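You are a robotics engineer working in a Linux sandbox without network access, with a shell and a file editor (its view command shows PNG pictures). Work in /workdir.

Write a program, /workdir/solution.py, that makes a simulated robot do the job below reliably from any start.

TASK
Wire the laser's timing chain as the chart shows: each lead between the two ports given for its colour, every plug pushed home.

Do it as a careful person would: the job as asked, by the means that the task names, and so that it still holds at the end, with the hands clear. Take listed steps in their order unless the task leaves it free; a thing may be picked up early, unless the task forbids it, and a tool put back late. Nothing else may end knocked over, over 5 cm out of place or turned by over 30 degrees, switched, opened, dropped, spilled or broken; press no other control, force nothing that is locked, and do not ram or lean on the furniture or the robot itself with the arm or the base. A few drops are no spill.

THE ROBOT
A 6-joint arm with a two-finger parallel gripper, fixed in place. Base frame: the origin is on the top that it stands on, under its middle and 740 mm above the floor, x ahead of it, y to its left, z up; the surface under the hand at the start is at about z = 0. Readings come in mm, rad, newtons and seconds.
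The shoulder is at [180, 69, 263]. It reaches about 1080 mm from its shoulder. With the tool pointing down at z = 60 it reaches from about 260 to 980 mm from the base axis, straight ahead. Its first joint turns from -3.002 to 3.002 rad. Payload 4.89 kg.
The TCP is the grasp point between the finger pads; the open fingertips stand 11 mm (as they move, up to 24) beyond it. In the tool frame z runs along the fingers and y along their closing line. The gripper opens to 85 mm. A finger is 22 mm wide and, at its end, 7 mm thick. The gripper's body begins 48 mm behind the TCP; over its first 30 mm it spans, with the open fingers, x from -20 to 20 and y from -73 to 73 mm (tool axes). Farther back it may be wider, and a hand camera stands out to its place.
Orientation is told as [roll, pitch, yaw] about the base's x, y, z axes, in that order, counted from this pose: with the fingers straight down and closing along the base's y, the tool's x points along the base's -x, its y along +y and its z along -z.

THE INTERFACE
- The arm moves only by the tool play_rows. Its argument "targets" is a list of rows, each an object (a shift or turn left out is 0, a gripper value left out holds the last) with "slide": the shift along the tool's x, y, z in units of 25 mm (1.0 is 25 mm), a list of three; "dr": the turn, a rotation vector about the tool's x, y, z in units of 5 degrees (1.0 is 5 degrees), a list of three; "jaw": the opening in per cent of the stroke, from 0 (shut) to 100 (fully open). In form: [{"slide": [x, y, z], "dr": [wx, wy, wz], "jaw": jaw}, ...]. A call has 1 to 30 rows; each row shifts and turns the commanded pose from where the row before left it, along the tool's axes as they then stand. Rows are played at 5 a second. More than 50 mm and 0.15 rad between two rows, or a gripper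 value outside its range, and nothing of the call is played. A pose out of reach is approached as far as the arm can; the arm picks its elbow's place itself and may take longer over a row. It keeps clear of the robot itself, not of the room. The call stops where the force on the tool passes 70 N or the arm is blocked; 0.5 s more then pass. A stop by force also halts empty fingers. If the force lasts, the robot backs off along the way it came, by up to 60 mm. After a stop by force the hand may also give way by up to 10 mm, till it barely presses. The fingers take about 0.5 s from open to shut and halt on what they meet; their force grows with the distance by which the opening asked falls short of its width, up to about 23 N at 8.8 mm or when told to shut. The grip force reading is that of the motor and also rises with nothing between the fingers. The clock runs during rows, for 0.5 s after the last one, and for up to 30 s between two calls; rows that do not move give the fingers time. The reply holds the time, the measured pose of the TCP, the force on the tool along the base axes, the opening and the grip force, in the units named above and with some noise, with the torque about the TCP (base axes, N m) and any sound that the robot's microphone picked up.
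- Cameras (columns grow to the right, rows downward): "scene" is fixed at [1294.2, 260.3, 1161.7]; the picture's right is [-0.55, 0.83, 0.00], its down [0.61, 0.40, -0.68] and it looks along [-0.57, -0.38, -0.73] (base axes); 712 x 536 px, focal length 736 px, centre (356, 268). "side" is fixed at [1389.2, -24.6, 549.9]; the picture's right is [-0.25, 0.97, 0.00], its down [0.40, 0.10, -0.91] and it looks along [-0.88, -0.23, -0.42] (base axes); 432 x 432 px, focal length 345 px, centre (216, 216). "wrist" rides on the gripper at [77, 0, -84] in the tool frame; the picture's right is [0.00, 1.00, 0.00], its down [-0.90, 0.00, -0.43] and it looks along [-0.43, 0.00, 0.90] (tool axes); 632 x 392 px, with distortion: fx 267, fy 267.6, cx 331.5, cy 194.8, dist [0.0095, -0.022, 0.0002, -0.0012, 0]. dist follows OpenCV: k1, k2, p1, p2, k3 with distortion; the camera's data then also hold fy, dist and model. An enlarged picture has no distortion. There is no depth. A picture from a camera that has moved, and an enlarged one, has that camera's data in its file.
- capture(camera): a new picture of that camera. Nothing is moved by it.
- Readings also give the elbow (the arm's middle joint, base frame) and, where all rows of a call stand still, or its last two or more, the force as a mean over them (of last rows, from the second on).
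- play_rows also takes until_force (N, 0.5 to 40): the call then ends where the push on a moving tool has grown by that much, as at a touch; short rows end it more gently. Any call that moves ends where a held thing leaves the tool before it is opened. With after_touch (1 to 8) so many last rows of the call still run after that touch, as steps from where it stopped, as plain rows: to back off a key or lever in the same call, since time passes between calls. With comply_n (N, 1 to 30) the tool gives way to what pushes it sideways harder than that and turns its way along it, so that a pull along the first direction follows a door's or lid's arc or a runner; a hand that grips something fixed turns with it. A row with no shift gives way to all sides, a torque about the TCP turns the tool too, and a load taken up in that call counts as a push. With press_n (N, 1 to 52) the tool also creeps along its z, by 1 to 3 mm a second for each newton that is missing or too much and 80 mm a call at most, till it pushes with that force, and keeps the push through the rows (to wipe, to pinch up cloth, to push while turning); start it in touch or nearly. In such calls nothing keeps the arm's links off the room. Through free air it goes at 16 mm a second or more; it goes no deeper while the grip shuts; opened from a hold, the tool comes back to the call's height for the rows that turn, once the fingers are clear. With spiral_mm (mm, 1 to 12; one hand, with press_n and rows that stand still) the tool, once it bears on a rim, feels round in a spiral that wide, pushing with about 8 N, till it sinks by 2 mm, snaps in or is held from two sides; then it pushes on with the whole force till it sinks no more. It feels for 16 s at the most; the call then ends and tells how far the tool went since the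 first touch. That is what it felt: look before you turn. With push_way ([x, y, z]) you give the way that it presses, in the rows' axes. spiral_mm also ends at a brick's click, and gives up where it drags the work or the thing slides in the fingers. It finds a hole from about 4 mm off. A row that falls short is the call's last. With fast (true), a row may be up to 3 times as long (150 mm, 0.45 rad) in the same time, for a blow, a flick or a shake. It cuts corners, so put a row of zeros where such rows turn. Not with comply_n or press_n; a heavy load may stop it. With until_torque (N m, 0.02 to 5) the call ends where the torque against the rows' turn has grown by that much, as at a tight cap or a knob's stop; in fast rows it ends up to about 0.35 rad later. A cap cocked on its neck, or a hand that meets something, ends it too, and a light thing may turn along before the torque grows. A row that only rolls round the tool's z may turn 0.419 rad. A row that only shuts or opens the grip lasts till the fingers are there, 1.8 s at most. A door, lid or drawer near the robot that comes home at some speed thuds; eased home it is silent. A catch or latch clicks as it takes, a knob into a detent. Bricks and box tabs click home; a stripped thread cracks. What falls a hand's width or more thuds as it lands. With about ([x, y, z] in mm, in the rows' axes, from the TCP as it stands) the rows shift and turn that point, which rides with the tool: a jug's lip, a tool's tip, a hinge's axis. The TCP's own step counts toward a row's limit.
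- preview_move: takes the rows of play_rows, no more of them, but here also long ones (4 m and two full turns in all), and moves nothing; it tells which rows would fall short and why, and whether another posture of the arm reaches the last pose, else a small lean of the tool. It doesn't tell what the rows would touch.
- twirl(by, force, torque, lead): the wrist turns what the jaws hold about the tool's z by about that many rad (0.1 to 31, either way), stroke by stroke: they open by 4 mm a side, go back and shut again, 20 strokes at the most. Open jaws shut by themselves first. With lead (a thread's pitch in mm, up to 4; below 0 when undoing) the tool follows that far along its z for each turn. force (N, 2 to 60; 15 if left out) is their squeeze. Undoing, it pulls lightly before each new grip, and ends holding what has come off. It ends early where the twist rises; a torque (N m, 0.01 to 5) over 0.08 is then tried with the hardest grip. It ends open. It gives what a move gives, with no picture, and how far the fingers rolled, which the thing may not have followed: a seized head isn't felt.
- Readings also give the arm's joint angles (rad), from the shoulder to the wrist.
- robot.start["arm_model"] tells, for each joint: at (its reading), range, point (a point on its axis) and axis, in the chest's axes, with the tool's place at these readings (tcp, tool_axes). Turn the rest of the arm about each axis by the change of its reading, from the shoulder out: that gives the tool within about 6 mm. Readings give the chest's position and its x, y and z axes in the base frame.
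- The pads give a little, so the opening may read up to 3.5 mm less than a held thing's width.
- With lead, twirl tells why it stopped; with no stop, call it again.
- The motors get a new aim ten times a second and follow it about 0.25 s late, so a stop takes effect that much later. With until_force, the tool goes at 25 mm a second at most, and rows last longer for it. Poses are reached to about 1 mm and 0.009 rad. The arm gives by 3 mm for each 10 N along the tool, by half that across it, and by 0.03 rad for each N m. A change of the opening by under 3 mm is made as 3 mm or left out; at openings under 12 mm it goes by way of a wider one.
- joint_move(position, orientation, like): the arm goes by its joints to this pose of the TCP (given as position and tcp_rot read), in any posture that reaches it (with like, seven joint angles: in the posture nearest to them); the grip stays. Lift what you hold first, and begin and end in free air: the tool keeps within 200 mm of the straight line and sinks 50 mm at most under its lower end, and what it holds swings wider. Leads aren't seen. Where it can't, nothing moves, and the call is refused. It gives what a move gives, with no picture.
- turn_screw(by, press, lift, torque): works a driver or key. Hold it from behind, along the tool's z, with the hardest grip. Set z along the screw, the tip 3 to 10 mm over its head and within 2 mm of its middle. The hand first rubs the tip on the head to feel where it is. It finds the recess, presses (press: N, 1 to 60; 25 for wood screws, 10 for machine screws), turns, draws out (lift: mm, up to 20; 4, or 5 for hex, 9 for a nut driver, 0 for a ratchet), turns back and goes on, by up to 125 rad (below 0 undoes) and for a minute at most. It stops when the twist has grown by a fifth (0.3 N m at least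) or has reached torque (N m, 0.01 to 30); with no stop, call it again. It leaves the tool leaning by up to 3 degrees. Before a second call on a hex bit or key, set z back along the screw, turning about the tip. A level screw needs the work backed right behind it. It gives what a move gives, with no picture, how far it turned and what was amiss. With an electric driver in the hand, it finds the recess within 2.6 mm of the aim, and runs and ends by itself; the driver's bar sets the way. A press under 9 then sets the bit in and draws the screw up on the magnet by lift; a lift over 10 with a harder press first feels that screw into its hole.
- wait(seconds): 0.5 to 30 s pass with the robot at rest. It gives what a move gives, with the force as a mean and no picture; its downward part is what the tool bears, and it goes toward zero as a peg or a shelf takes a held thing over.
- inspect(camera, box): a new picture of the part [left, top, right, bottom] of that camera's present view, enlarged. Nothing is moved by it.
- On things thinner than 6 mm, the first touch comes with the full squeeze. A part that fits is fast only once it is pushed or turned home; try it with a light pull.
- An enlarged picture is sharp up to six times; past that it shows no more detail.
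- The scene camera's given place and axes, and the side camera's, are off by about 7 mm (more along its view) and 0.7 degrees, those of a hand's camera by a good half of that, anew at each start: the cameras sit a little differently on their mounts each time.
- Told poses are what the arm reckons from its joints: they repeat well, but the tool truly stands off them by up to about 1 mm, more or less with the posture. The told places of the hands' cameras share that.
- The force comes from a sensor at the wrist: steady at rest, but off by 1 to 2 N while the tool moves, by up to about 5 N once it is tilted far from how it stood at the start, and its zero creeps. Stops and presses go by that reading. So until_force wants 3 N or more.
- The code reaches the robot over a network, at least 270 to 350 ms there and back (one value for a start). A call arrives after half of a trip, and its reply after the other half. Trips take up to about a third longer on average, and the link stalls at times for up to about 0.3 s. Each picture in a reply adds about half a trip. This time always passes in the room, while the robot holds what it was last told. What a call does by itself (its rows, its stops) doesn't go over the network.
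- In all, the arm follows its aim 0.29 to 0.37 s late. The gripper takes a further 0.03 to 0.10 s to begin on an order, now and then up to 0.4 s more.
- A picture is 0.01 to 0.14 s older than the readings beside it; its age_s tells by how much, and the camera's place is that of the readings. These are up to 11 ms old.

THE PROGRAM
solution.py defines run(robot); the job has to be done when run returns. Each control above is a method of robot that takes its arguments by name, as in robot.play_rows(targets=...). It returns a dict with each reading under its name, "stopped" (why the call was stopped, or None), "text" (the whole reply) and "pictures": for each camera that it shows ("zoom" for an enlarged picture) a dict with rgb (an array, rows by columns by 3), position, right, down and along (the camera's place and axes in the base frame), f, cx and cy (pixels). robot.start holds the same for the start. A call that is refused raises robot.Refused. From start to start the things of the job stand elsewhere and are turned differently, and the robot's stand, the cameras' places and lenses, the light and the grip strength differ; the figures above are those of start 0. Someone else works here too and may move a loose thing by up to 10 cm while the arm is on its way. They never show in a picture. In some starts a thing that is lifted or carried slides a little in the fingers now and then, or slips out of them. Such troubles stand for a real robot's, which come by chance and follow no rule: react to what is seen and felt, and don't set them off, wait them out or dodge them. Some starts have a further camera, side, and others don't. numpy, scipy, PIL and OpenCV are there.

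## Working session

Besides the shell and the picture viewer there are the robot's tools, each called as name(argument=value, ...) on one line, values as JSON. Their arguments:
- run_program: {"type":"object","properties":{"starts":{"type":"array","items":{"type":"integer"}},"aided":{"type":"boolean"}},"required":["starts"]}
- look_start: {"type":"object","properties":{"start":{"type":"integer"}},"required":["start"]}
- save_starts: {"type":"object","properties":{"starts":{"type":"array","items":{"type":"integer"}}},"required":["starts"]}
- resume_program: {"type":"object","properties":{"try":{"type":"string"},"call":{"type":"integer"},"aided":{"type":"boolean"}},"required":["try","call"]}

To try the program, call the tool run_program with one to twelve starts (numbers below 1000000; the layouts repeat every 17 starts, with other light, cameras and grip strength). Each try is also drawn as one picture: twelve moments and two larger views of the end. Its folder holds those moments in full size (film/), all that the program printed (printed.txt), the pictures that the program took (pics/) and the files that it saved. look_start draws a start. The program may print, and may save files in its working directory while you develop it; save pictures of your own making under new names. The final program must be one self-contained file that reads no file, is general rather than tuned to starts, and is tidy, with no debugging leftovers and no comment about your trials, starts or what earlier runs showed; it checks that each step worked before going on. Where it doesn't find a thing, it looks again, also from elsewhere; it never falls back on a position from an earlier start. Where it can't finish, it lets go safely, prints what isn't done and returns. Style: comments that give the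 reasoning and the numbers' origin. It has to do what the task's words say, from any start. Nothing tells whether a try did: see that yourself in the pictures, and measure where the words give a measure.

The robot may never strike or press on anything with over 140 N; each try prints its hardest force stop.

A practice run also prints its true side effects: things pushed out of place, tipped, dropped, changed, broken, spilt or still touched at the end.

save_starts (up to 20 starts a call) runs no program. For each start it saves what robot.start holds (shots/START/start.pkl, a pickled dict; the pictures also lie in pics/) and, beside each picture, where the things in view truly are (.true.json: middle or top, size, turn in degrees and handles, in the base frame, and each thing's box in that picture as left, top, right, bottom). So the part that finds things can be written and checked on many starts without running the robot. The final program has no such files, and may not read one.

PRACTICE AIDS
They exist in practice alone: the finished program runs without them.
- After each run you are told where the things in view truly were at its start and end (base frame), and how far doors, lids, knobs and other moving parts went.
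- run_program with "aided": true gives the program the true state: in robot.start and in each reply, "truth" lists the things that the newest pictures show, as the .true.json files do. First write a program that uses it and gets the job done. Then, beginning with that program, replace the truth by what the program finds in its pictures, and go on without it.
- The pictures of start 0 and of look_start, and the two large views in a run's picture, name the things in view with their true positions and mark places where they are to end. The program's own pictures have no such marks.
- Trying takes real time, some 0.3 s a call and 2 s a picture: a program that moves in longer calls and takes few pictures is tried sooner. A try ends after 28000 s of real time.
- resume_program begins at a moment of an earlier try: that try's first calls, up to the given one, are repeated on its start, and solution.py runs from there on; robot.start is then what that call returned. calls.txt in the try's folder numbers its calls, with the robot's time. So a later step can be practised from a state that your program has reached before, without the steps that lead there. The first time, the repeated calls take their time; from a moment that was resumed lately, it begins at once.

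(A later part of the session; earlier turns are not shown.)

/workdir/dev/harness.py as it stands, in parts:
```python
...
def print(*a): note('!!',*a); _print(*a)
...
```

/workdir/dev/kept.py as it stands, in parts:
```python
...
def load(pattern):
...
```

```bash
cd /workdir; cat dev/parts/30_ports.py
```

```text
# ---------------------------------------------------------------------------------- instruments and ports

# The row of instruments as coarse patches of colour: (u's, n's, z's, RGB) in the frame of the delay generator.
ROW_PATCHES = [
    (range(190, 330, 45), [-40, -100], [128], (90, 90, 95)),      # laser driver: top, front
    (range(190, 330, 45), [10], [60], (38, 40, 45)),
    (range(-105, 106, 35), [-15, -50], [104], (215, 215, 205)),   # delay generator: top, front
    (range(-105, 106, 35), [0], [25, 60], (165, 165, 152)),
    (range(-255, -150, 25), [-15, -50], [104], (120, 155, 130)),  # gate unit: top, front
    (range(-255, -150, 25), [0], [25, 60], (70, 100, 82)),
    (range(-480, -300, 35), [-15, -50], [144], (150, 160, 178)),  # oscilloscope: top, front, screen
    (range(-480, -300, 35), [0], [25], (135, 142, 155)),
    (range(-410, -300, 35), [0], [104], (30, 33, 38)),
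    (range(-450, 130, 50), [40, 150], [0], (110, 115, 120)),      # the bench before them
]


def tones(rgb):
    """Lightness, greenness and warmth in logarithms: exposure and colour cast only add constants to them."""
    red, green, blue = np.moveaxis(np.log(np.asarray(rgb, np.float32) + 8), -1, 0)
    return np.stack([(red + green + blue) / 3, green - (red + blue) / 2, red - blue], -1)


def guess_row(view):
    """The row's frame, to a few cm, from a fixed camera's picture, and how well it matches (1 at best)."""
    points = np.concatenate([grid(u, n, z) for u, n, z, _ in ROW_PATCHES]).astype(float)
    wanted = tones([rgb for u, n, z, rgb in ROW_PATCHES for _ in grid(u, n, z)])
    wanted = unit((wanted - wanted.mean(0)).T).T
    image = tones(blur(view.rgb, 1.5))

    def match(frames):
        x, y, cos, sin = frames[:, :1], frames[:, 1:2], np.cos(frames[:, 2:]), np.sin(frames[:, 2:])
        u, n, z = points.T
        seen = sample(image, view.project(np.stack([x + cos * u - sin * n, y + sin * u + cos * n, 0 * x + z], -1)))
        seen -= seen.mean(1, keepdims=True)
        return ((seen * wanted).sum(1) / (np.linalg.norm(seen, axis=1) + 1e-3)).mean(1)

    # Try the gate unit's green top at each of the greenest places within the arm's reach, in every turn.
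    places = grid(np.arange(-700, 1100, 20.0), np.arange(-1100, 1100, 20.0), [INSTRUMENTS["gate unit"][2]])
    pixels = view.project(places)
    green = np.where(view.shows(pixels), sample(blur(image[..., 1], 6.0), pixels), -1)
    places = places[np.argsort(-green)[:300]]
    tried = [np.column_stack([places[:, :2] - Frame(0, 0, turn).to_base([-205, -30, 0])[:2], np.full(300, turn)])
             for turn in np.radians(np.arange(-180, 180, 5))]
    best = np.concatenate(tried)[np.concatenate([match(frames) for frames in tried]).argmax()]
    near = best + grid(np.arange(-30, 31, 5), np.arange(-30, 31, 5), np.radians(np.arange(-6, 7, 1.5)))
    score = match(near)
    return Frame(*near[np.argsort(-score)[:20]].mean(0)), score.max()


def find_rings(view, frame, u_range, z_range):
    """Pixels of what looks like a port on this part of a panel's plane, the best first, with their scores."""
    step = 0.5
    us, zs = np.arange(u_range[0] - 7, u_range[1] + 7.1, step), np.arange(z_range[0] - 7, z_range[1] + 7.1, step)
    pixels = view.project(frame.to_base(grid(us, [0.0], zs))).reshape(len(us), len(zs), 2)
    light = sample(np.log(blur(view.rgb.mean(2), 0.7) + 10), pixels)
    radius = np.hypot(*np.mgrid[-14:15, -14:15]) * step
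    inside = (radius <= 6.6).astype(np.float32)  # what lies outside the ring differs from panel to panel
    wanted = blur(radius > HOLE_RADIUS, 1.5)
    wanted = (wanted - (wanted * inside).sum() / inside.sum()) * inside
    mean, square = (cv2.filter2D(v, -1, inside / inside.sum()) for v in (light, light * light))
    # The constant keeps faint mottling from scoring like a hole.
    spread = np.sqrt(np.maximum(square - mean * mean, 0) + 0.05 ** 2)
    score = cv2.filter2D(light, -1, wanted / np.linalg.norm(wanted)) / (spread * math.sqrt(inside.sum()))
    score[~view.shows(pixels, 2)] = 0
    score, pixels = score[14:-14, 14:-14], pixels[14:-14, 14:-14]
    return [(pixels[i, j], score[i, j]) for i, j in peaks(score, 0.7, 8)]


def centre_ring(view, frame, pixel):
    """The exact pixel of a port's middle, from the edges of its hole and ring; None if they don't fit."""
    ray, normal = view.ray(pixel), frame.axes[1]
    middle = view.place - ray * frame.to_local(view.place)[1] / (ray @ normal)
    light = np.log(blur(view.rgb.mean(2), max(0.6, 0.15 * view.scale(middle))) + 10)
    angles = np.linspace(0, math.tau, 48, endpoint=False)
    spokes = np.outer(np.cos(angles), frame.axes[0]) + np.outer(np.sin(angles), UP)
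    for reach in (1.5, 0.8):
        offsets = np.linspace(-reach, reach, 41)
        rows, misses = [], []
        for index, (radius, sign) in enumerate([(HOLE_RADIUS, 1), (RING_RADIUS, -1)]):
            profile = sample(light, view.project(middle + spokes[:, None] * (radius + offsets)[:, None]))
            slope = sign * np.gradient(profile, offsets, axis=1)
            best = slope.argmax(1)
            clear = (best > 0) & (best < 40) & (slope.max(1) > 0.08)
            # Unknowns: the middle's shift, and each edge's radius, which blur changes a little.
            rows.append(np.column_stack([np.cos(angles), np.sin(angles), np.tile(np.eye(2)[index], (48, 1))])[clear])
            misses.append(offsets[best][clear])
        rows, misses = np.concatenate(rows), np.concatenate(misses)
        if len(rows) < 36:
            return None
        fit = least_squares(lambda x: np.append(rows @ x - misses, x[2:]), np.zeros(4), loss="cauchy", f_scale=0.15)
        middle = middle + fit.x[0] * frame.axes[0] + fit.x[1] * UP
    return view.project(middle) if (np.abs(fit.fun[:-2]) < 0.3).sum() >= 36 else None


class Bench:
    """The instruments: where their ports are, and what room they leave to the arm."""

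    def __init__(self, row):
        self.frames = {name: row.shifted(spec[0]) for name, spec in INSTRUMENTS.items()}
        self.owner = {port: name for name, spec in INSTRUMENTS.items() for port in spec[3]}
        self.port_height = PORT_HEIGHT
        self.filled = set()  # the ports that have their plugs

    @property
    def row(self):
        return self.frames["delay generator"]

    def panel(self, port):
        return self.frames[self.owner[port]]

    def port(self, port):
        return self.panel(port).to_base([INSTRUMENTS[self.owner[port]][3][port], 0.0, self.port_height])

    def see_port(self, view, port, within):
        """The pixel of that port, sought so many mm around where it should be, or None."""
        panel = self.panel(port)
        u, _, z = panel.to_local(self.port(port))
        for pixel, _ in find_rings(view, panel, (u - within, u + within), (z - within, z + within))[:2]:
            pixel = centre_ring(view, panel, pixel)
            if pixel is not None:
                return pixel
        return None

    def find_ports(self, view, name, stretch):
        """Place an instrument by its pattern of ports in a wide picture, which may be stretched by so much.

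        Returns the ports' sightings as (view, port, pixel); none unless all of its ports are there.
        """
        frame, ports = self.frames[name], INSTRUMENTS[name][3]
        us = np.array(list(ports.values()))
        rings = find_rings(view, frame, (-200, 200), (-50, 100))[:40]
        spots = np.array([view.at_height(pixel, self.port_height) for pixel, _ in rings])
        best, best_score = [], 0.0
        for a, b in itertools.permutations(spots, 2):
            turn = math.atan2(a[1] - b[1], a[0] - b[0])
            found = Frame(*((a + b) / 2 - level(turn) * (us[0] + us[-1]) / 2)[:2], turn)
            u, n, _ = frame.to_local([found.x, found.y, 0])
            # An instrument may stand well out of line.
            if abs(math.dist(a, b) / np.ptp(us) - 1) > stretch or abs(wrap(turn - frame.turn)) > deg(35) \
                    or max(abs(u), abs(n)) > 110:
                continue
            miss = np.linalg.norm((a + np.outer(us[0] - us, b - a) / np.ptp(us))[:, None] - spots, axis=2)
            matched = [rings[index] for index in miss.argmin(1)]
            # Among equally good patterns, take the one nearest to where the instrument was thought to be.
            score = sum(score for _, score in matched) - math.hypot(u, n) / 1000
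            if miss.min(1).max() < 4 and score > best_score:
                best, best_score = [(view, port, pixel) for port, (pixel, _) in zip(ports, matched)], score
                self.frames[name] = found
        return best

    def adjust(self, sightings):
        """Fit the instruments' frames and the hand camera's error to (view, port, pixel) sightings.

        Returns that error and each sighting's miss in mm.
        """
        views = list({id(view): view for view, _, _ in sightings}.values())
        # Each instrument is counted from the row's frame, so one that isn't seen yet moves with the row.
        others = [name for name in self.frames if self.frames[name] is not self.row]
        start = np.concatenate([np.zeros(10), [PORT_HEIGHT, self.row.x, self.row.y, self.row.turn]] + [
            [*self.row.to_local([f.x, f.y, 0])[:2], f.turn - self.row.turn] for f in map(self.frames.get, others)])
        # The camera's error is told as about 0.4 degrees and 4 mm, and more along its view. The tool stands about 1 mm
        # off its told poses, as from a small error in each joint's zero; left out, that would be blamed on the camera.
        spread = np.concatenate([[deg(0.4)] * 3, [4.0, 4.0, 10.0], [deg(0.2)] * 4, [0.5, 20.0, 20.0, deg(5)]]
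                                + [[15.0, 15.0, deg(5)]] * 3)

        def misses(x):
            for view in views:
                view.correct(x[:6] + x[6:10] @ view.sway)
            self.port_height, row = x[10], Frame(*x[11:14])
            self.frames["delay generator"] = row
            for name, (u, n, turn) in zip(others, x[14:].reshape(-1, 3)):
                self.frames[name] = Frame(*row.to_base([u, n, 0])[:2], row.turn + turn)
            ports = {port: self.port(port) for port in self.owner}
            return np.array([(view.project(ports[port]) - pixel) / view.scale(ports[port])
                             for view, port, pixel in sightings])

        def fit():
            x = least_squares(lambda x: np.append(misses(x).ravel() / 0.3, (x - start) / spread), start,
                              x_scale=spread, loss="soft_l1", f_scale=2.0).x
            return x[:6], np.linalg.norm(misses(x), axis=1)

        error, missed = fit()
        # The arm goes by its told poses, so the ports are placed once more by these alone.
        start[:6], spread[:10] = error, 1e-6
        fit()
        return error, missed

    def distance(self, points, enough=200.0):
        """Each point's distance from the instruments, their knobs and plugs, and the chart, or `enough` if more."""
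        shape, points = np.shape(points)[:-1], np.reshape(points, (-1, 3))
        # The chart's lower edge is 85 mm behind the panels and 165 mm up; it leans back by over 30 degrees.
        _, n, z = self.row.to_local(points).T
        least = np.minimum(np.maximum(n + 80, (n + 80) * math.cos(deg(30)) + (z - 165) * math.sin(deg(30))), enough)
        for name, (_, width, height, ports, knobs) in INSTRUMENTS.items():
            boxes = [([0, -INSTRUMENT_DEPTH / 2, 0], [width / 2, INSTRUMENT_DEPTH / 2, height])]
            boxes += [([u, 0, z], [KNOB_RADIUS, KNOB_LENGTH, KNOB_RADIUS]) for u, z in knobs]
            boxes += [([ports[port], 0, PORT_HEIGHT], [PLUG_RADIUS, BOOT_END - PIN_END, PLUG_RADIUS])
                      for port in self.filled & ports.keys()]
            local = self.frames[name].to_local(points)
            near = (np.abs(local[:, 0]) < width / 2 + enough) & (local[:, 1] < BOOT_END + enough) & (z < height + enough)
            for box in boxes if near.any() else ():
                least[near] = np.minimum(least[near], from_box(local[near], *box))
        return least.reshape(shape)
```

```bash
cd /workdir; cat dev/parts/40_arm.py
```

```text
# ------------------------------------------------------------------------------------------------ the arm

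TOOL_DOWN = np.diag([-1.0, 1.0, -1.0])
UPPER_ARM, FOREARM = 425.0, 392.0  # as the arm's model tells them, like the wrist's offsets in `Links`

# The robot stops its parts short of one another. The least distances that it allows between their centre lines were
# fitted to previews of moves, to about 3 mm: from the upper arm, the forearm, the column, the mast and the foot plate.
KEPT_APART = {
    "forearm": (None, None, 148, 80, 63),
    "first wrist": (None, None, 120, 100, 75),
    "second wrist": (144, None, None, 100, None),
    "hand": (120, 107, 110, 90, 57),
    "knuckles": (70, 69, 80, 60, 30),
    "camera": (70, 40, 80, 60, 31),
    "fingers": (None, None, None, None, 12),
}
MAST = np.array([-98.0, -168.0, 0.0])
PLATE = ([0.0, -37.5, 78.0], [141.0, 167.5, 18.0])  # its middle and half its size
# Shifts and turns that are tried on a pose to get it clear of something; none is downward, where the leads lie.
NUDGES = np.random.default_rng(0).normal(size=(60, 6)) * [30, 30, 25, 0.25, 0.15, 0.1]
NUDGES[:, 2] = np.abs(NUDGES[:, 2])


@dataclass(frozen=True)
class Pose:
    """A pose of the TCP. The camera is at the hand's back, and `heading` is the level way to its front.

    `tilt` swings the fingers forward from straight down; `roll` then turns the hand about the heading.
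    """
    place: np.ndarray
    heading: float
    tilt: float = 0.0
    roll: float = 0.0

    @staticmethod
    def of(place, axes):
        heading, roll, pitch = Rotation.from_matrix(axes @ TOOL_DOWN).as_euler("ZXY")
        return Pose(np.array(place, float), heading, -pitch, roll)

    @cached_property
    def axes(self):
        """The tool's axes as columns."""
        return tool_axes([self])[0]

    def to_base(self, tool_points):
        return self.place + np.asarray(tool_points) @ self.axes.T

    def to_tool(self, points):
        return (np.asarray(points) - self.place) @ self.axes

    def moved(self, shift, heading=0.0, tilt=0.0, roll=0.0):
        return Pose(self.place + shift, self.heading + heading, self.tilt + tilt, self.roll + roll)

    def putting(self, tool_point, at):
        """The same attitude, placed so that this point of the tool comes to lie there."""
        return replace(self, place=at - self.axes @ tool_point)

    def turn_to(self, other):
        return math.hypot(other.heading - self.heading, other.tilt - self.tilt) + abs(other.roll - self.roll)

    def apart(self, other):
        """A distance between poses, in which a turn counts by how far it takes the camera."""
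        return math.dist(self.place, other.place) + 100 * self.turn_to(other)

    def toward(self, other, share):
        return self.moved((other.place - self.place) * share, (other.heading - self.heading) * share,
                          (other.tilt - self.tilt) * share, (other.roll - self.roll) * share)


def tool_axes(poses):
    return Rotation.from_euler("ZXY", [(pose.heading, pose.roll, -pose.tilt) for pose in poses]).as_matrix() @ TOOL_DOWN


def steps_along(start, way, step, turn):
    """Poses along the way, at most so far and so much turned from one another."""
    steps = []
    for a, b in zip([start] + way, way):
        count = max(1, math.ceil(math.dist(a.place, b.place) / step), math.ceil(a.turn_to(b) / turn))
        steps += [a.toward(b, (i + 1) / count) for i in range(count)]
    return steps


def rows_for(start, steps):
    return [{"slide": (a.to_tool(b.place) / 25).tolist(),
             "dr": (Rotation.from_matrix(a.axes.T @ b.axes).as_rotvec() / deg(5)).tolist()}
            for a, b in zip([start] + steps, steps)]


def box_points(xs, ys, zs):
    """Points about 6 mm apart on the surface of a box."""
    points = grid(*(np.linspace(a, b, 2 + int(abs(b - a) / 6)) for a, b in (xs, ys, zs)))
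    return points[((points == points.min(0)) | (points == points.max(0))).any(1)]


@cache
def hand_points(opening):
    """The hand's outline in the tool frame, for openings up to 45 mm, measured on pictures and by light touches."""
    y = opening / 2
    finger = np.concatenate([
        box_points((-11, 11), (y, y + FINGER_THICKNESS), (-13, FINGER_END)),  # pad
        box_points((-7, 7), (y + FINGER_THICKNESS, y + 13), (-13, 17)),       # its back
        box_points((-15, 15), (y, y + 18), (-38, -13)),                       # lower knuckle
        box_points((-20, 20), (0, y + 14), (-88, -38)),                       # inner link
        box_points((-14, 14), (y + 18, y + 35), (-45, -19)),                  # outer link, in three steps
        box_points((-14, 14), (y + 18, 56 + y / 3), (-80, -45)),
        box_points((-14, 14), (56, 65 + y / 3), (-80, -71)),
    ])
    angle, z = grid(np.linspace(0, math.tau, 32), np.linspace(-200, -100, 11)).T
    return np.concatenate([finger, finger * [1, -1, 1],
                           np.column_stack([40 * np.cos(angle), 40 * np.sin(angle), z]),  # body
                           box_points((-52.3, -32), (-18, 18), (-123, -83)),              # box at the front
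                           box_points((64, 98), (-15, 15), (-118, -82))])                 # camera


class Links:
    """Where the arm's joints are, with the elbow up, in each of these poses."""

    def __init__(self, arm, poses):
        self.places, self.axes = np.array([pose.place for pose in poses]), tool_axes(poses)
        along, closing = self.axes[..., 2], self.axes[..., 1]
        self.wrist = self.places - along * arm.tool_length  # where the last two axes cross
        x, y, _ = (self.wrist - arm.pivot).T
        self.swing = np.arctan2(y, x) - np.arcsin(np.minimum(134 / np.maximum(np.hypot(x, y), 1), 1))
        self.side = np.column_stack([-np.sin(self.swing), np.cos(self.swing), 0 * x])  # the shoulder's axis
        inward = unit(np.cross(self.side, along))
        zero = np.cross(along, inward)
        self.twist = np.arctan2(dot(np.cross(zero, closing), along), dot(zero, closing))  # the last joint's angle
        self.fifth = self.wrist + 100 * inward
        self.fourth = self.fifth - 127 * self.side
        self.shoulder = arm.pivot + 7 * self.side
        self.span = np.linalg.norm(self.fourth - self.shoulder, axis=1)
        lift = np.arccos(np.clip((UPPER_ARM ** 2 + self.span ** 2 - FOREARM ** 2) / (2 * UPPER_ARM * self.span), -1, 1))
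        out = unit(self.fourth - self.shoulder)
        self.elbow = self.shoulder + UPPER_ARM * (np.cos(lift) * out.T + np.sin(lift) * np.cross(out, self.side).T).T

    def to_base(self, tool_points):
        """An array of poses by points by coordinates."""
        return self.places[:, None] + np.asarray(tool_points, float) @ self.axes.transpose(0, 2, 1)


def between(start, end, count):
    return np.linspace(start, end, count, axis=1)


class Arm:
    """Moves the arm by poses, and takes the hand camera's pictures."""

    def __init__(self, robot):
        self.robot = robot
        self.reading = robot.start
        model = robot.start["arm_model"]
        points, axes = np.array(model["point"]), np.array(model["axis"])
        self.pivot = points[0] + robot.start["chest position"]
        self.tool_length = math.dist(points[5] + axes[5] * ((points[6] - points[5]) @ axes[5]), model["tcp"])
        self.twist_limit = model["range"][6][1] - deg(2)
        self.wide = View(robot.start["pictures"]["wrist"])
        self.camera_place = self.now.to_tool(self.wide.told_place)
        self.camera_axes = self.wide.told_axes @ self.now.axes
        self.camera_error = np.zeros(6)
        self.bench = None
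        self.held = None  # the plug between the fingers, in the tool frame

    @property
    def now(self):
        axes = Rotation.from_euler("xyz", self.reading["tcp_rot"]).as_matrix() @ TOOL_DOWN
        return self.unwound([Pose.of(self.reading["position"], axes)])[0]

    @property
    def force(self):
        return np.array(self.reading.get("mean force", self.reading["ft_force"]), float)

    @property
    def width(self):
        return self.reading["grip_width"]

    def unwound(self, poses):
        """The poses with their headings counted so that going evenly between them keeps the last joint in range."""
        links = Links(self, poses)
        return [replace(pose, heading=heading + wrap(pose.heading - heading))
                for pose, heading in zip(poses, links.swing - links.twist)]

    # ---- what is in the way

    def clearance(self, poses, opening=OPEN, enough=20.0, load=None):
        """How far the hand, the wrist and a plug `load` stay from everything but loose leads, in each pose."""
        links, hand = Links(self, poses), hand_points(round(opening))
        if load is not None:
            hand = np.concatenate([hand, load.at(np.array([0.0, BOOT_END]))])
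        points = links.to_base(hand)
        # The wrist's housings, as balls of 55 mm radius.
        balls = np.concatenate([between(links.wrist, links.fifth, 3),
                                between(links.fifth, links.fourth - 13 * links.side, 3)], 1)
        return np.min([self.bench.distance(points, enough).min(1),
                       points[:, hand[:, 2] < -13, 2].min(1),  # only the pads may come near the bench top
                       np.minimum(self.bench.distance(balls, enough + 55), balls[..., 2]).min(1) - 55], 0)

    def leeway(self, poses):
        """How far the arm stays from where it would meet itself or a joint's end, in each pose."""
        links = Links(self, poses)
        elbow, fourth = links.elbow - 21 * links.side, links.fourth - 21 * links.side
        parts = {"forearm": between(elbow, fourth, 12),
                 "first wrist": between(links.fourth - 10 * links.side, links.fifth - 5 * links.side, 5),
                 "second wrist": between(links.fifth + 0.09 * (links.wrist - links.fifth), links.wrist, 4),
                 "hand": links.to_base(grid([0], [0], np.linspace(-20, 137, 5) - self.tool_length)),
                 "knuckles": links.to_base(grid([0], [-46, 0, 46], [-46, -86])),
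                 "camera": links.to_base([[77, 0, -100]]),
                 "fingers": links.to_base(grid([0], [-20, 20], [10]))}
        bodies = [(from_line, (links.shoulder + 130 * links.side)[:, None], (links.elbow + 130 * links.side)[:, None]),
                  (from_line, elbow[:, None], fourth[:, None]),
                  (from_line, self.pivot * [1, 1, 0], self.pivot - 12 * UP),
                  (from_line, MAST, MAST + 1500 * UP),
                  (from_box, *PLATE)]
        gaps = [distance(parts[name], *body).min(1) - least for name, leasts in KEPT_APART.items()
                for (distance, *body), least in zip(bodies, leasts) if least]
        return np.min(gaps + [UPPER_ARM + FOREARM - 15 - links.span, 150 * (self.twist_limit - np.abs(links.twist))], 0)

    def is_clear(self, poses, clearance, leeway=0.0, opening=OPEN):
        return self.leeway(poses).min() >= leeway and self.clearance(poses, opening, clearance + 1).min() >= clearance

    def reaches(self, way):
        """Whether the arm can follow this way. Where that is a near thing, the robot is asked."""
        start, way = self.now, self.unwound(way)
        if self.leeway(steps_along(start, way, 15.0, 0.1)).min() > 12:
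            return True
        for coarse in (1, 1.5, 2.5, 5, 10):  # a preview takes 30 rows at most
            steps = steps_along(start, way, 40 * coarse, 0.2 * coarse)
            if len(steps) <= 30:
                break
        try:
            return not self.robot.preview_move(targets=rows_for(start, steps)).get("would fall short")
        except self.robot.Refused:
            return False

    def route(self, start, goal, caution=5.0):
        """A way between two poses that keeps 12 mm off things and `caution` off the arm's limits; or None."""
        start, goal = self.unwound([start, goal])
        opening = min(max(self.width, OPEN), 45)

        def room(poses):
            return np.minimum(self.clearance(poses, opening, load=self.held), self.leeway(poses) + 12 - caution)

        # Either end may be in a tight place; from there the margin has to grow by and by.
        ends = list(zip((start, goal), room([start, goal]) - 1.5))

        def spare(poses):
            return room(poses) - [min(12, *(at_end + 0.05 * pose.apart(end) for end, at_end in ends)) for pose in poses]

        def mend(a, b, depth):
            """Go straight, or else round the worst place of the straight way."""
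            steps = steps_along(a, [b], 12.0, 0.08)
            spares = spare(steps)
            if spares.min() >= 0:
                return [b]
            for spread in (0.5, 1.2, 3)[:3 * depth]:
                trials = self.unwound([steps[spares.argmin()].moved(nudge[:3], *nudge[3:]) for nudge in spread * NUDGES])
                trials = list(itertools.compress(trials, spare(trials) >= 5 * spread))
                via = min(trials, key=lambda pose: a.apart(pose) + pose.apart(b), default=None)
                first = via and mend(a, via, depth - 1)
                second = first and mend(via, b, depth - 1)
                if second:
                    return first + second
            return None

        return mend(start, goal, 3)

    def way_to(self, goal, via=(), then=()):
        """A way by the poses `via` to the goal, from where the arm can go on by `then`; or None."""
        via = list(via)
        for caution in (5.0, 12.0):
            way = self.route(via[-1] if via else self.now, goal, caution)
            if not way:
                break
            if self.reaches(via + way + list(then)):
                return via + way
        return None

    # ---- moving

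    def _play(self, steps, jaw=None, **options):
        start = self.now
        while steps:
            part, steps = steps[:30], steps[30:]
            rows = rows_for(start, part)
            if jaw is not None:
                rows[0]["jaw"] = 100 * jaw / STROKE
            self.reading = self.robot.play_rows(targets=rows, **options)
            if self.reading["stopped"] or "short" in self.reading["text"]:
                return False
            start = part[-1]
        return True

    def move(self, way, step=45.0, **options):
        """Go through these poses, `step` mm a row; True if nothing stopped the arm."""
        # The arm lags by 0.3 s and would cut the corners, so it stands still for a row at each.
        way = [pose for pose in self.unwound(way) for _ in range(2)][:-1]
        return self._play(steps_along(self.now, way, step, 0.14), **options)

    def feel_along(self, way, limit):
        """Go through these poses unless something holds the hand back by `limit`; True if it got to the end."""
        steps = steps_along(self.now, self.unwound(way), 20.0, 0.14)
        while True:
            start, width = self.now, self.width
            if self._play(steps, until_force=limit):
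                return True
            # The sensor's zero wanders as the hand tilts. Such a stop doesn't come again at once, a real one does.
            now = self.now
            if not self.reading["stopped"] or start.apart(now) < 12 or self.width < width - 2:
                return False
            nearest = int(np.argmin([now.apart(pose) for pose in steps]))
            steps = steps_along(now, steps[min(nearest + 1, len(steps) - 1):], 25.0, 0.145)

    def grip(self, opening):
        self.reading = self.robot.play_rows(targets=[{"jaw": 100 * opening / STROKE}])

    def rest(self):
        """Stand still for a moment; the force then read is a mean."""
        self.reading = self.robot.wait(seconds=0.5)

    def travel(self, goals, clearance=15.0, **how):
        """Go to the first of these poses that is clear and in reach; True if the arm got there."""
        for goal in goals:
            way = self.way_to(goal) if self.is_clear([goal], clearance, 3) else None
            if way:
                return self.move(way, **how)
        return False

    # ---- looking

    def viewpoint(self, target, heading, elevation, distance, drop=0.0):
        """The pose that looks at the target along this heading, so steeply down and from so far.

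        The target then lies by `drop` off the picture's middle, away from the fingers.
        """
        steepness = math.atan2(self.camera_axes[2, 2], -self.camera_axes[2, 0])
        sight = level(heading) * math.cos(elevation) - UP * math.sin(elevation)
        return Pose(target, heading, steepness - elevation + drop).putting(self.camera_place, target - sight * distance)

    def viewpoints(self, target, heading, elevation, distance, drop=0.0):
        """That viewpoint, and then others less and less like it, for where it is out of reach."""
        changes = grid([0, -15, 15, -30, -45, -60], [0, 7, -7, -14], [0, 30, 70], [0, -10, 10])
        for aside, steeper, farther, lower in changes[np.argsort(np.abs(changes) @ [1 / 15, 1 / 7, 1 / 30, 1 / 10])]:
            yield self.viewpoint(target, heading + deg(aside), elevation + deg(steeper), distance + farther, drop + deg(lower))

    def look(self, points=None):
        """A picture of the hand camera, enlarged to these points if any are given, with the TCP's pose as `pose`."""
        box = None
        if points is not None:
            now = self.now
            self.wide.told_axes, self.wide.told_place = self.camera_axes @ now.axes.T, now.to_base(self.camera_place)
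            self.wide.correct(self.camera_error)
            pixels, size = self.wide.project(np.reshape(points, (-1, 3))), np.array(self.wide.rgb.shape[1::-1])
            pixels = np.clip(pixels, 0, size)
            # Keep the picture's own proportions; enlarging more than six times shows nothing more.
            half = size * min(max((np.ptp(pixels, axis=0) / size).max(), 1 / 6), 1) / 2
            middle = np.clip((pixels.min(0) + pixels.max(0)) / 2, half, size - half)
            if half[0] < 0.4 * size[0]:
                box = [round(v) for v in (*(middle - half), *(middle + half))]
        if box:
            picture = self.robot.inspect(camera="wrist", box=box)["pictures"]["zoom"]
        else:
            picture = self.robot.capture(camera="wrist")["pictures"]["wrist"]
        view = View(picture, self.camera_error)
        axes = view.told_axes.T @ self.camera_axes
        view.pose = Pose.of(view.told_place - axes @ self.camera_place, axes)
        view.sway = self.sway(view)
        return view

    def sway(self, view):
        """What an error in each joint's angle, from the second to the fifth, adds to the camera's error in this view."""
        links = Links(self, [view.pose])
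        points = np.concatenate([links.shoulder, links.elbow, links.fourth, links.fifth])
        axes = np.concatenate([links.side] * 3 + [unit(links.wrist - links.fifth)])
        return np.hstack([-axes @ view.told_axes.T, np.cross(axes, view.place - points) @ view.told_axes.T])
```

```bash
cd /workdir; cat dev/parts/50_plugs.py; cat dev/harness.py dev/build.sh dev/empty.py
```

```text
# -------------------------------------------------------------------------------------------------- plugs

# The leads' hues against the grey bench, as angles in the plane of `chroma`. They scatter by 5 degrees.
HUES = {"red": deg(2), "orange": deg(29), "yellow": deg(56), "green": deg(135), "blue": deg(-141)}


def chroma(rgb):
    """Colour without lightness, as complex numbers. It is made of logarithms, so a cast only adds a constant."""
    red, green, blue = np.moveaxis(np.log(np.asarray(rgb, np.float32) + 12), -1, 0)
    return red - (green + blue) / 2 + 0.866j * (green - blue)


def ink(rgb, colour, cast):
    """How strongly each pixel has a lead's colour: about 0.5 to 1 on it. For white it is the lightness."""
    tint = chroma(rgb) - cast
    if colour == "white":
        return (np.log(rgb.mean(-1) + 12) - 1.5 * np.maximum(np.abs(tint) - 0.12, 0)).astype(np.float32)
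    tint = tint * np.exp(-1j * HUES[colour])
    tolerance = deg(30 if colour in ("green", "blue") else 14)  # red, orange and yellow are 27 degrees apart
    return (np.abs(tint) * np.exp(-(np.angle(tint) / tolerance) ** 4)).astype(np.float32)


@dataclass(eq=False)
class Plug:
    colour: str
    tip: np.ndarray
    axis: np.ndarray  # from the cable toward the tip
    score: float = 0.0
    view: View = None   # the picture from above that it was found in,
    cable: tuple = ()   # its cable as traced there,
    under: tuple = ()   # and the colours of the leads that lie on that

    def at(self, back):
        """The point of its axis so far behind the tip."""
        return self.tip - np.multiply.outer(back, self.axis)

    @property
    def is_seen(self):
        return np.any(self.score)

    @property
    def middle(self):
        return self.at((COLLAR_END + BARREL_END) / 2)

    @property
    def heading(self):
        return math.atan2(self.axis[1], self.axis[0])

    @property
    def pitch(self):
        return math.asin(self.axis[2])

    def in_tool(self, pose):
        return replace(self, tip=pose.to_tool(self.tip), axis=self.axis @ pose.axes)

    def in_base(self, pose):
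        return replace(self, tip=pose.to_base(self.tip), axis=pose.axes @ self.axis)


def find_plugs(view, bench, cast):
    """The plugs that lie on the bench in a picture from above, to about 2 mm."""
    height, width = view.rgb.shape[:2]
    spots = view.at_height(grid(np.linspace(0, width, 9), np.linspace(0, height, 9)), PLUG_RADIUS)
    spots = bench.row.to_local(spots[np.linalg.norm(spots - view.place, axis=1) < 2.2 * view.place[2]])
    us, ns = (np.arange(low, high, 1.5) for low, high in zip(spots.min(0)[:2], spots.max(0)[:2]))
    places = bench.row.to_base(grid(us, ns, [PLUG_RADIUS])).reshape(len(us), len(ns), 3)
    pixels = view.project(places)
    rgb = sample(blur(view.rgb, max(0.5, 0.5 * view.scale(places.mean((0, 1))))), pixels)
    images = {}
    for colour in CHART:
        image = ink(rgb, colour, cast)
        if colour == "white":
            ground = cv2.medianBlur(rgb.mean(2).astype(np.uint8), 25)
            image = np.maximum(image - np.log(ground + np.float32(12)), 0)
        image[~view.shows(pixels, 2)] = 0
        strength = cv2.dilate(blur(image, 1.3), np.ones((9, 9), np.uint8))
        images[colour] = np.minimum(image / np.maximum(strength, 0.2 if colour == "white" else 0.4), 1)
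    # Where another lead shows, this one may lie under it.
    hidden = 0.6 * np.minimum(sum(images.values()), 1)
    # A plug from above, as points (behind the barrel's middle, aside) that have its colour or haven't.
    along = np.linspace(-10, 10, 7)
    parts = [grid(along, [-4.5, 4.5]), grid(np.linspace(14, 35, 8), [-1, 1]),  # barrel, boot and cable
             grid(along, [-9.5, 9.5]), grid([18, 22, 26], [-6.5, 6.5]),        # beside them
             grid([-33, -36, -39], [-1, 1]), grid([-15, -18], [-5, 5])]        # before the pin, collar
    weights = np.concatenate([np.full(len(part), weight / len(part))
                              for part, weight in zip(parts, (0.75, 0.25, -0.4, -0.3, -0.15, -0.2))])
    back, aside = np.concatenate(parts).T / 1.5
    found = []
    for colour, image in images.items():
        layers = np.dstack([np.maximum(image, hidden), image])
        # A barrel is the only part of a lead that is wide enough to stay strong under this blur.
        for cell in peaks(blur(image, 2.7), 0.5, 4)[:12]:
            if bench.distance(places[tuple(cell)]) < 3:
                continue
            best = np.array([*cell, 0.0])
            for trials in (grid(np.arange(-6, 7, 1.5), np.arange(-6, 7, 1.5), np.radians(np.arange(0, 360, 12))),
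                           grid(np.arange(-1.5, 1.6, 0.5), np.arange(-1.5, 1.6, 0.5), np.radians(np.arange(-9, 10, 3)))):
                row, column, turn = (best + trials).T[..., None]
                values = sample(layers, np.stack([column - back * np.sin(turn) + aside * np.cos(turn),
                                                  row - back * np.cos(turn) - aside * np.sin(turn)], -1))
                score = np.where(weights > 0, values[..., 0], values[..., 1]) @ weights
                best = best + trials[score.argmax()]
            axis = level(bench.row.turn + best[2])
            middle = bench.row.to_base([us[0] + 1.5 * best[0], ns[0] + 1.5 * best[1], PLUG_RADIUS])
            plug = Plug(colour, middle + axis * (COLLAR_END + BARREL_END) / 2, axis, float(score.max()), view)
            if plug.score > 0.6 and view.shows(view.project(plug.at([0, BOOT_END])), 4).all():
                found.append(plug)
    return distinct(found)


def distinct(plugs):
    """The best of each group of findings that are too near together to be different plugs."""
    kept = []
    for plug in sorted(plugs, key=lambda plug: -plug.score):
        if all(math.dist(plug.middle[:2], other.middle[:2]) > 11 for other in kept):
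            kept.append(plug)
    return kept


def mark_leads(view, cast, wired):
    """Masks for a picture from above: each lead, "any" of them, the "wired" ones, and what is as "thick" as a plug."""
    rgb = blur(view.rgb, 1.0)
    light, tint = rgb.mean(2), np.abs(chroma(rgb) - cast)
    ground = cv2.medianBlur(light.astype(np.uint8), 41)
    leads = ((tint > 0.3) | (light + 12 > 1.3 * (ground + 12.0))).astype(np.uint8)
    size = 2 * round(4 * view.focal[0] / view.place[2]) + 1  # 8 mm on the bench
    masks = {colour: ink(rgb, colour, cast) > 0.4 for colour in HUES} | {"white": leads & (tint < 0.2), "any": leads}
    masks["wired"] = np.any([masks[colour] for colour in wired] + [0 * leads], 0)
    masks["thick"] = cv2.morphologyEx(leads, cv2.MORPH_OPEN, cv2.getStructuringElement(cv2.MORPH_ELLIPSE, (size, size)))
    return {name: mask.astype(np.uint8) for name, mask in masks.items()}


def trace_cable(plug, view, cast, length=220.0, step=10.0):
    """Points and forward directions of the cable behind a plug, as far as this picture from above shows it."""
    image = blur(ink(blur(view.rgb, 0.7), plug.colour, cast), 0.8)
    # A cable is what stands out from its surroundings as a thin line.
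    image = np.minimum(cv2.morphologyEx(image, cv2.MORPH_TOPHAT, np.ones((15, 15), np.uint8)), 0.4)
    place, heading, trace = plug.at(BOOT_END), plug.heading + math.pi, []
    # Look three steps ahead along arcs, so that the trace goes straight on where cables cross.
    arcs = grid(np.radians(np.arange(-16, 17, 2)), np.arange(-0.02, 0.021, 0.005))
    ahead = np.arange(1, 3 * step + 1)
    while len(trace) * step < length:
        headings = heading + arcs[:, :1] + arcs[:, 1:] * ahead
        points = place + np.cumsum(np.stack([np.cos(headings), np.sin(headings), 0 * headings], -1), axis=1)
        pixels = view.project(points)
        score = (sample(image, pixels) * view.shows(pixels, 2)).mean(1) - 0.1 * np.abs(arcs[:, 0])
        best = score.argmax()
        if score[best] < 0.13:
            break
        place, heading = points[best, int(step) - 1], headings[best, int(step) - 1]
        trace.append((place, -level(heading)))
    return trace


def lying_across(plug, line):
    """The colours of the leads that hide a part of this line along a plug or its cable, in the plug's picture."""
    points = np.concatenate([np.linspace(a, b, round(math.dist(a, b))) for a, b in zip(line, line[1:])])
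    pixels = plug.view.project(points)
    return {colour for colour in CHART if colour != plug.colour and sample(plug.view.leads[colour], pixels).sum() >= 3}


def plug_edges():
    """A plug's edges as rows (part, behind the tip, radius, angle round from the camera's side, way, in ink).

    The colour, or else the lightness, falls off across an edge: way 0 is sideways, 1 toward the tip, -1 back.
    """
    sides, arc = [-math.pi / 2, math.pi / 2], np.radians(np.linspace(-60, 60, 13))
    boot = grid(np.linspace(44, 51, 6), sides)
    return np.concatenate([
        grid([0], np.linspace(19, 39, 11), [PLUG_RADIUS], [-math.pi / 2], [0], [1]),   # the barrel's sides
        grid([1], np.linspace(19, 39, 11), [PLUG_RADIUS], [math.pi / 2], [0], [1]),
        grid([2], [COLLAR_END], [PLUG_RADIUS], arc, [1], [1]),                         # its border with the collar
        [(3, back, np.interp(back, [BARREL_END, BOOT_END], BOOT_RADII), side, 0, 1) for back, side in boot],
        grid([4], [BARREL_END - 0.2], [PLUG_RADIUS - 0.2], arc, [-1], [0]),            # its shaded rear face
        grid([5], [BARREL_END], [BOOT_RADII[0]], arc[::2], [1], [0]),
        grid([6], [BOOT_END], [BOOT_RADII[1]], arc[::2], [-1], [0]),                   # the boot's shaded end
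    ])


PLUG_EDGES = plug_edges()


def edge_pixels(plug, view, outward=0.0):
    """Where the view shows the plug's edges, or points so far across them."""
    _, back, radius, angle, way, _ = PLUG_EDGES.T
    middle = plug.at(back)
    toward = view.place - middle
    toward -= np.outer(toward @ plug.axis, plug.axis)
    distance = np.linalg.norm(toward, axis=1)
    angle = np.where(way == 0, np.sign(angle) * np.arccos(radius / distance), angle)  # where the ray grazes
    spoke = unit(toward) * np.cos(angle)[:, None] + np.cross(plug.axis, unit(toward)) * np.sin(angle)[:, None]
    across = np.where(way[:, None] == 0, spoke, np.outer(way, plug.axis))
    return view.project(middle + spoke * radius[:, None] + across * outward)


def fit_plug(guess, views, cast, spread, up=UP, reaches=(4.0, 2.0, 1.0)):
    """Fit a plug to its edges in enlarged pictures; its score is the share of each part's edges that are met.

    `spread` tells how far the guess may be out: along, aside and up (mm), in heading and in pitch.
    """
    aside = unit(np.cross(up, guess.axis))
    axes = np.array([guess.axis, aside, np.cross(guess.axis, aside)])

    def placed(x):
        axis = unit(np.array([1.0, x[3], x[4]]) @ axes)
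        return replace(guess, tip=guess.middle + x[:3] @ axes + axis * (COLLAR_END + BARREL_END) / 2, axis=axis)

    images = []
    for view in views:
        rgb = blur(view.rgb, max(0.7, 0.15 * view.scale(guess.middle)))
        images.append((ink(rgb, guess.colour, cast), np.log(rgb.mean(2) + 12)))
    part, in_ink = PLUG_EDGES[:, 0], PLUG_EDGES[:, 5:] > 0
    x = np.zeros(5)
    for reach in reaches:
        plug, marks = placed(x), []
        for view, (inked, light) in zip(views, images):
            pixels, scale = edge_pixels(plug, view), view.scale(plug.middle)
            normals = unit(edge_pixels(plug, view, 0.1) - pixels)
            offsets = np.linspace(-reach, reach, 61)
            line = pixels[:, None] + normals[:, None] * offsets[:, None] * scale
            fall = -np.gradient(np.where(in_ink, sample(inked, line), sample(light, line)), offsets, axis=1)
            best = fall.argmax(1)
            clear = (best > 0) & (best < 60) & (fall.max(1) > 0.12) & view.shows(pixels, 3)
            marks.append((view, line[np.arange(len(line)), best], normals / scale, clear))

        def misses(x):
            plug = placed(x)
            return np.array([np.where(clear, ((edge_pixels(plug, view) - found) * normals).sum(1), 9.0)
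                             for view, found, normals, clear in marks])

        # The edges count by Cauchy's weights, so that a cable across the plug doesn't drag the fit.
        soft = 0.2 * reach
        fit = least_squares(lambda x: np.append(np.sign(m := misses(x)) * np.sqrt(np.log1p((m / soft) ** 2)), x / spread),
                            x, x_scale=spread)
        x = fit.x
    met = np.abs(misses(x)) < 0.5
    return replace(placed(x), score=np.array([met[:, part == index].mean() for index in np.unique(part)]))


def held_edges():
    """The edges that a plug shows between the pads: points (behind the tip, aside, up), and points just across them."""
    def circle(back, radius, angles, further, wider):
        angles = np.radians(angles)
        return [np.column_stack([0 * angles + b, r * np.sin(angles), r * np.cos(angles)])
                for b, r in ((back, radius), (back + further, radius + wider))]

    flank = np.linspace(85, 130, 6)
    parts = [circle(COLLAR_END, PLUG_RADIUS, np.linspace(-65, 65, 19), -0.1, 0.1),
             circle(BARREL_END - 0.5, PLUG_RADIUS - 0.12, np.linspace(-60, 60, 13), -0.1, 0.1),
             circle(BARREL_END - 0.5, PLUG_RADIUS - 0.12, np.append(flank, -flank), 0, 0.1)]
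    parts += [circle(back, np.interp(back, [BARREL_END, BOOT_END], BOOT_RADII) - 0.1, np.array([-90, 90]), 0, 0.1)
              for back in np.linspace(47.5, 51.5, 5)]
    parts += [circle(BOOT_END + further, CABLE_RADIUS, np.array([-90, 90]), 0, 0.1) for further in (1, 2, 3)]
    return [np.concatenate(points) for points in zip(*parts)]


def fit_held(guess, view, cast):
    """Fit a held plug, in the tool frame, to a picture; its score is how clearly its edges show, from 0 to 1.

    The pads leave it free to slide along (10 mm), to sink (5 mm) and to swing (24 degrees). Aside it only seems to move,
    by the error that is left in the camera's place.
    """
    edges, across = held_edges()
    pivot = guess.at(30.0)
    tilt = math.asin(guess.axis[2])

    def frames(x):
        along, rise, swing, aside = np.atleast_2d(x).T
        axis = np.column_stack([-np.cos(tilt + swing), 0 * swing, np.sin(tilt + swing)])
        up = np.cross([0, -1, 0], axis)
        return pivot + axis * (30 + along[:, None]) + up * rise[:, None] + np.outer(aside, [0, 1, 0]), axis, up

    def pixels(x, points):
        tip, axis, up = (v[:, None] for v in frames(x))
        return view.project(view.pose.to_base(tip - axis * points[:, :1] + points[:, 1:2] * [0, 1, 0] + up * points[:, 2:]))

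    best = np.zeros(4)
    scale = view.scale(view.pose.to_base(pivot))
    # Seen from the camera, sinking looks much like sliding back; only the plug's size tells them apart.
    sight = unit(pivot - view.pose.to_tool(view.place))
    sight = np.array([sight @ guess.axis, sight @ np.cross([0, -1, 0], guess.axis), 0, 0])
    ways = np.array([[-sight[1], sight[0], 0, 0], sight, [0, 0, deg(3), 0], [0, 0, 0, 1]])
    for soft, counts, steps in ((0.5, (14, 3, 11, 3), (0.5, 2.5, 0.7, 0.7)), (0.25, (3, 4, 4, 2), (0.2, 1.0, 0.25, 0.25)),
                                (0.15, (2, 4, 3, 2), (0.1, 0.4, 0.12, 0.1))):
        rgb = blur(view.rgb, soft * scale)
        image = np.dstack([np.log(rgb + 12), ink(rgb, guess.colour, cast)])
        if soft == 0.5:  # the wide search takes sharp edges only: the hand's shadow on the barrel is a strong but soft one
            image = 3 * (image - blur(image, 1.5 * soft * scale))
        trials = best + grid(*(np.arange(-count, count + 1) * step for count, step in zip(counts, steps))) @ ways
        normals = unit(pixels(best, across) - pixels(best, edges)) * soft * scale
        places = pixels(trials, edges)
        fall = sample(image, places - normals) - sample(image, places + normals)
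        # Light and shade vary, so any change counts; but at the collar it has to be the lead's colour that ends.
        contrast = np.where(edges[:, 0] == COLLAR_END, 2 * np.maximum(fall[..., 3], 0), np.linalg.norm(fall[..., :3], axis=-1))
        clear = (contrast / (contrast + 0.35)).mean(1)
        index = (clear - np.abs(trials @ np.linalg.inv(ways)) @ [0.002, 0.012, 0.008, 0.003]).argmax()  # the least slip wins
        best = trials[index]
    tip, axis, _ = frames(best)
    return Plug(guess.colour, tip[0], axis[0], clear[index])



# ===================== development harness (not part of the final program) =====================
import pickle as _pickle, time as _time
np.set_printoptions(precision=2, suppress=True, linewidth=200)
class _Recorder:
    def __init__(self, robot):
        self._r = robot; self.Refused = robot.Refused; self.start = robot.start; self.calls = 0
        self._f = open('log.pkl', 'wb'); self._put('start', {}, robot.start)
    def _put(self, name, kw, rep):
        if isinstance(rep, dict):
            rep = dict(rep)
            rep['pictures'] = {k: dict(v, rgb=cv2.imencode('.webp', v['rgb'], [cv2.IMWRITE_WEBP_QUALITY, 97])[1]) for k, v in rep.get('pictures', {}).items()}
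        _pickle.dump((name, kw, rep), self._f); self._f.flush()
    def __getattr__(self, name):
        def call(**kw):
            try: rep = getattr(self._r, name)(**kw)
            except self.Refused as e:
                self._put(name, kw, str(e)); print('REFUSED', name, e); raise
            self.calls += 1
            self._put(name, kw, rep)
            return rep
        return call
_real_run = run
def run(robot):
    t = _time.time(); c = _time.process_time()
    try: _real_run(_Recorder(robot))
    finally: print('real %.0f s, cpu %.0f s' % (_time.time() - t, _time.process_time() - c))
_R=[None]
_init=_Recorder.__init__
def _init2(self,robot): _init(self,robot); _R[0]=self
_Recorder.__init__=_init2
_notes=open('notes.txt','w')
def note(*a,level=1):
    _notes.write('[%d] '%_R[0].calls+' '.join(str(x) for x in a)+'\n'); _notes.flush()
_print=print
def print(*a): note('!!',*a); _print(*a)
_kept=open('kept.pkl','wb')
def keep(tag,job,view,plug=None):
    p=plug or job.arm.held or Plug('red',UP,UP)
    _pickle.dump((tag,_R[0].calls,job.cast,dict(colour=p.colour,tip=p.tip,axis=p.axis),vars(view)|{'leads':None,'filled':set(job.bench.filled),'pose':vars(getattr(view,'pose',job.arm.now)),'rgb':cv2.imencode('.webp',view.rgb,[cv2.IMWRITE_WEBP_QUALITY, 101 if tag!='down' else 100])[1]},
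        {k:vars(f) for k,f in job.bench.frames.items()},job.bench.port_height),_kept); _kept.flush()
#!/bin/bash
# usage: build.sh [experiment.py|final]
cd /workdir/dev
if [ "$1" = final ]; then python3 strip.py; else cat parts/*.py $1 harness.py > ../solution.py; fi
cat parts/*.py > sol.py
python3 -m py_compile ../solution.py && wc -l ../solution.py
```

```bash
cd /workdir; cat runs/037_start2013/printed.txt; ls runs/037_start2013; ls runs/037_start2013/pics | wc -l; head -5 runs/037_start2013/calls.txt; grep -n -i "stop\|force" runs/037_start2013/calls.txt | head -20; cat runs/037_start2010/printed.txt
```

```text
blue lead to TRIG: the port can't be reached with the plug held so
white lead to CH 2: the plug doesn't go into the port
white lead to CH 2: the plug doesn't go into the port
white lead to CH 2: the plug doesn't go into the port
white lead to CH 2: the plug doesn't go into the port
white lead to CH 2: the plug doesn't go into the port
white lead to CH 2: the plug doesn't go into the port
white lead to CH 2: the plug doesn't go into the port
white lead to CH 2: the plug is not where it was seen
orange lead to CH 1: the plug doesn't go into the port
orange lead to CH 1: the plug doesn't go into the port
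orange lead to CH 1: the plug doesn't go into the port
orange lead to CH 1: the plug doesn't go into the port
orange lead to CH 1: the plug doesn't go into the port
orange lead to CH 1: the plug doesn't go into the port
orange lead to CH 1: the plug doesn't go into the port
orange lead to CH 1: the plug doesn't go into the port
orange lead to CH 1: the plug doesn't go into the port
orange lead to CH 1: the plug doesn't go into the port
orange lead to CH 1: the plug doesn't go into the port
Not done: no plug is home in CH 2, CH 1.
calls.txt
film
film.png
pics
printed.txt
solution.py
794
1 3.9 s play_rows
2 4.3 s inspect
3 6.7 s play_rows
4 7.1 s inspect
5 9.5 s play_rows
yellow lead to B: the fingers came down on something
blue lead to D: the plug slipped out of the fingers
blue lead to D: neither the plug nor its cable can be reached
blue lead to D: neither the plug nor its cable can be reached
blue lead to D: neither the plug nor its cable can be reached
blue lead to D: neither the plug nor its cable can be reached
blue lead to D: neither the plug nor its cable can be reached
blue lead to D: neither the plug nor its cable can be reached
blue lead to D: neither the plug nor its cable can be reached
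Not done: no plug is home in D.
```

View /workdir/runs/037_start2013/film.png

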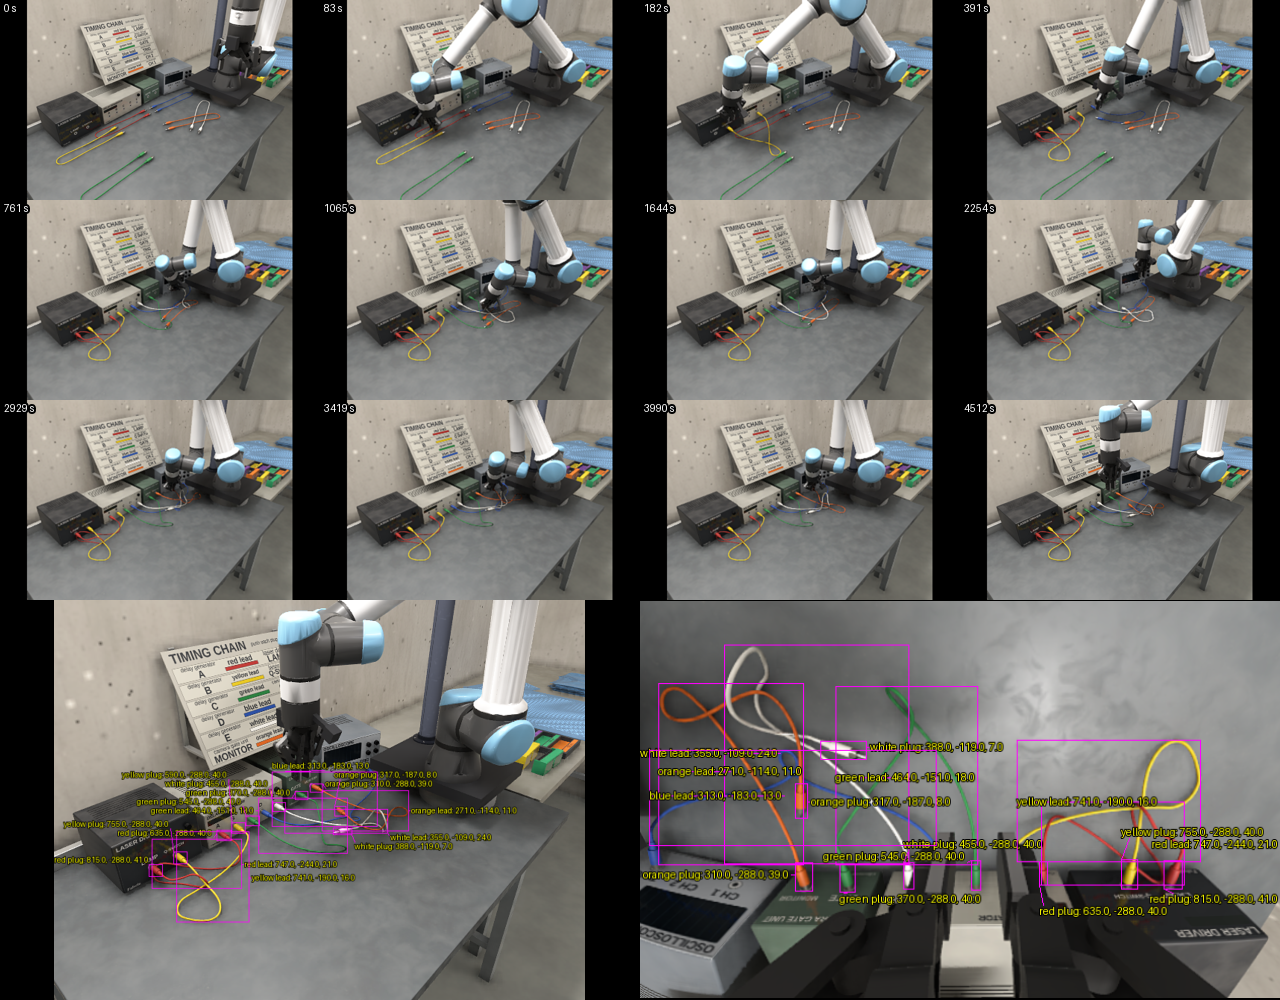

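```bash
cd /workdir/runs/037_start2013; ls pics | head -8; python3 - <<'E'
import json,glob,numpy as np
for f in sorted(glob.glob('pics/*.json'), key=lambda s:int(s.split('/')[1].split('_')[0])):
    d=json.load(open(f))
    p=d.get('position')
    n=int(f.split('/')[1].split('_')[0])
    if n<150: print(f[5:-5], np.round(p).astype(int).tolist(), round(d['f']), end=' | ')
E
```

```text
000_scene.json
000_scene.png
000_side.json
000_side.png
000_wrist.json
000_wrist.png
002_zoom.json
002_zoom.png
000_wrist [386, 200, 462] 267 | 000_scene [1136, 492, 671] 601 | 000_side [1735, 376, 1307] 594 | 002_zoom [516, -46, 243] 435 | 005_zoom [323, -115, 231] 744 | 007_zoom [340, -92, 238] 624 | 010_zoom [794, -91, 237] 624 | 012_zoom [860, -138, 168] 1062 | 015_zoom [680, -153, 166] 974 | 017_zoom [430, -138, 193] 700 | 020_zoom [546, -175, 256] 620 | 022_zoom [678, -144, 159] 680 | 025_zoom [409, -137, 169] 470 | 027_zoom [450, -173, 146] 848 | 030_zoom [362, -156, 166] 965 | 033_zoom [199, -148, 242] 840 | 037_zoom [415, -145, 318] 457 | 040_zoom [614, -146, 319] 457 | 042_zoom [615, 23, 319] 457 | 045_zoom [414, 25, 318] 457 | 048_zoom [700, -214, 318] 457 | 051_zoom [752, -174, 156] 859 | 053_zoom [755, -226, 154] 841 | 061_zoom [590, -161, 129] 662 | 082_zoom [589, -171, 188] 862 | 084_zoom [701, -168, 318] 457 | 087_zoom [580, -123, 319] 457 | 090_zoom [639, -92, 140] 794 | 092_zoom [589, -83, 139] 795 | 100_zoom [754, -151, 113] 689 | 121_zoom [755, -159, 171] 853 | 123_zoom [502, -230, 320] 457 | 126_zoom [566, -186, 151] 826 | 128_zoom [561, -236, 152] 784 | 135_zoom [636, -162, 129] 662 | 
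```

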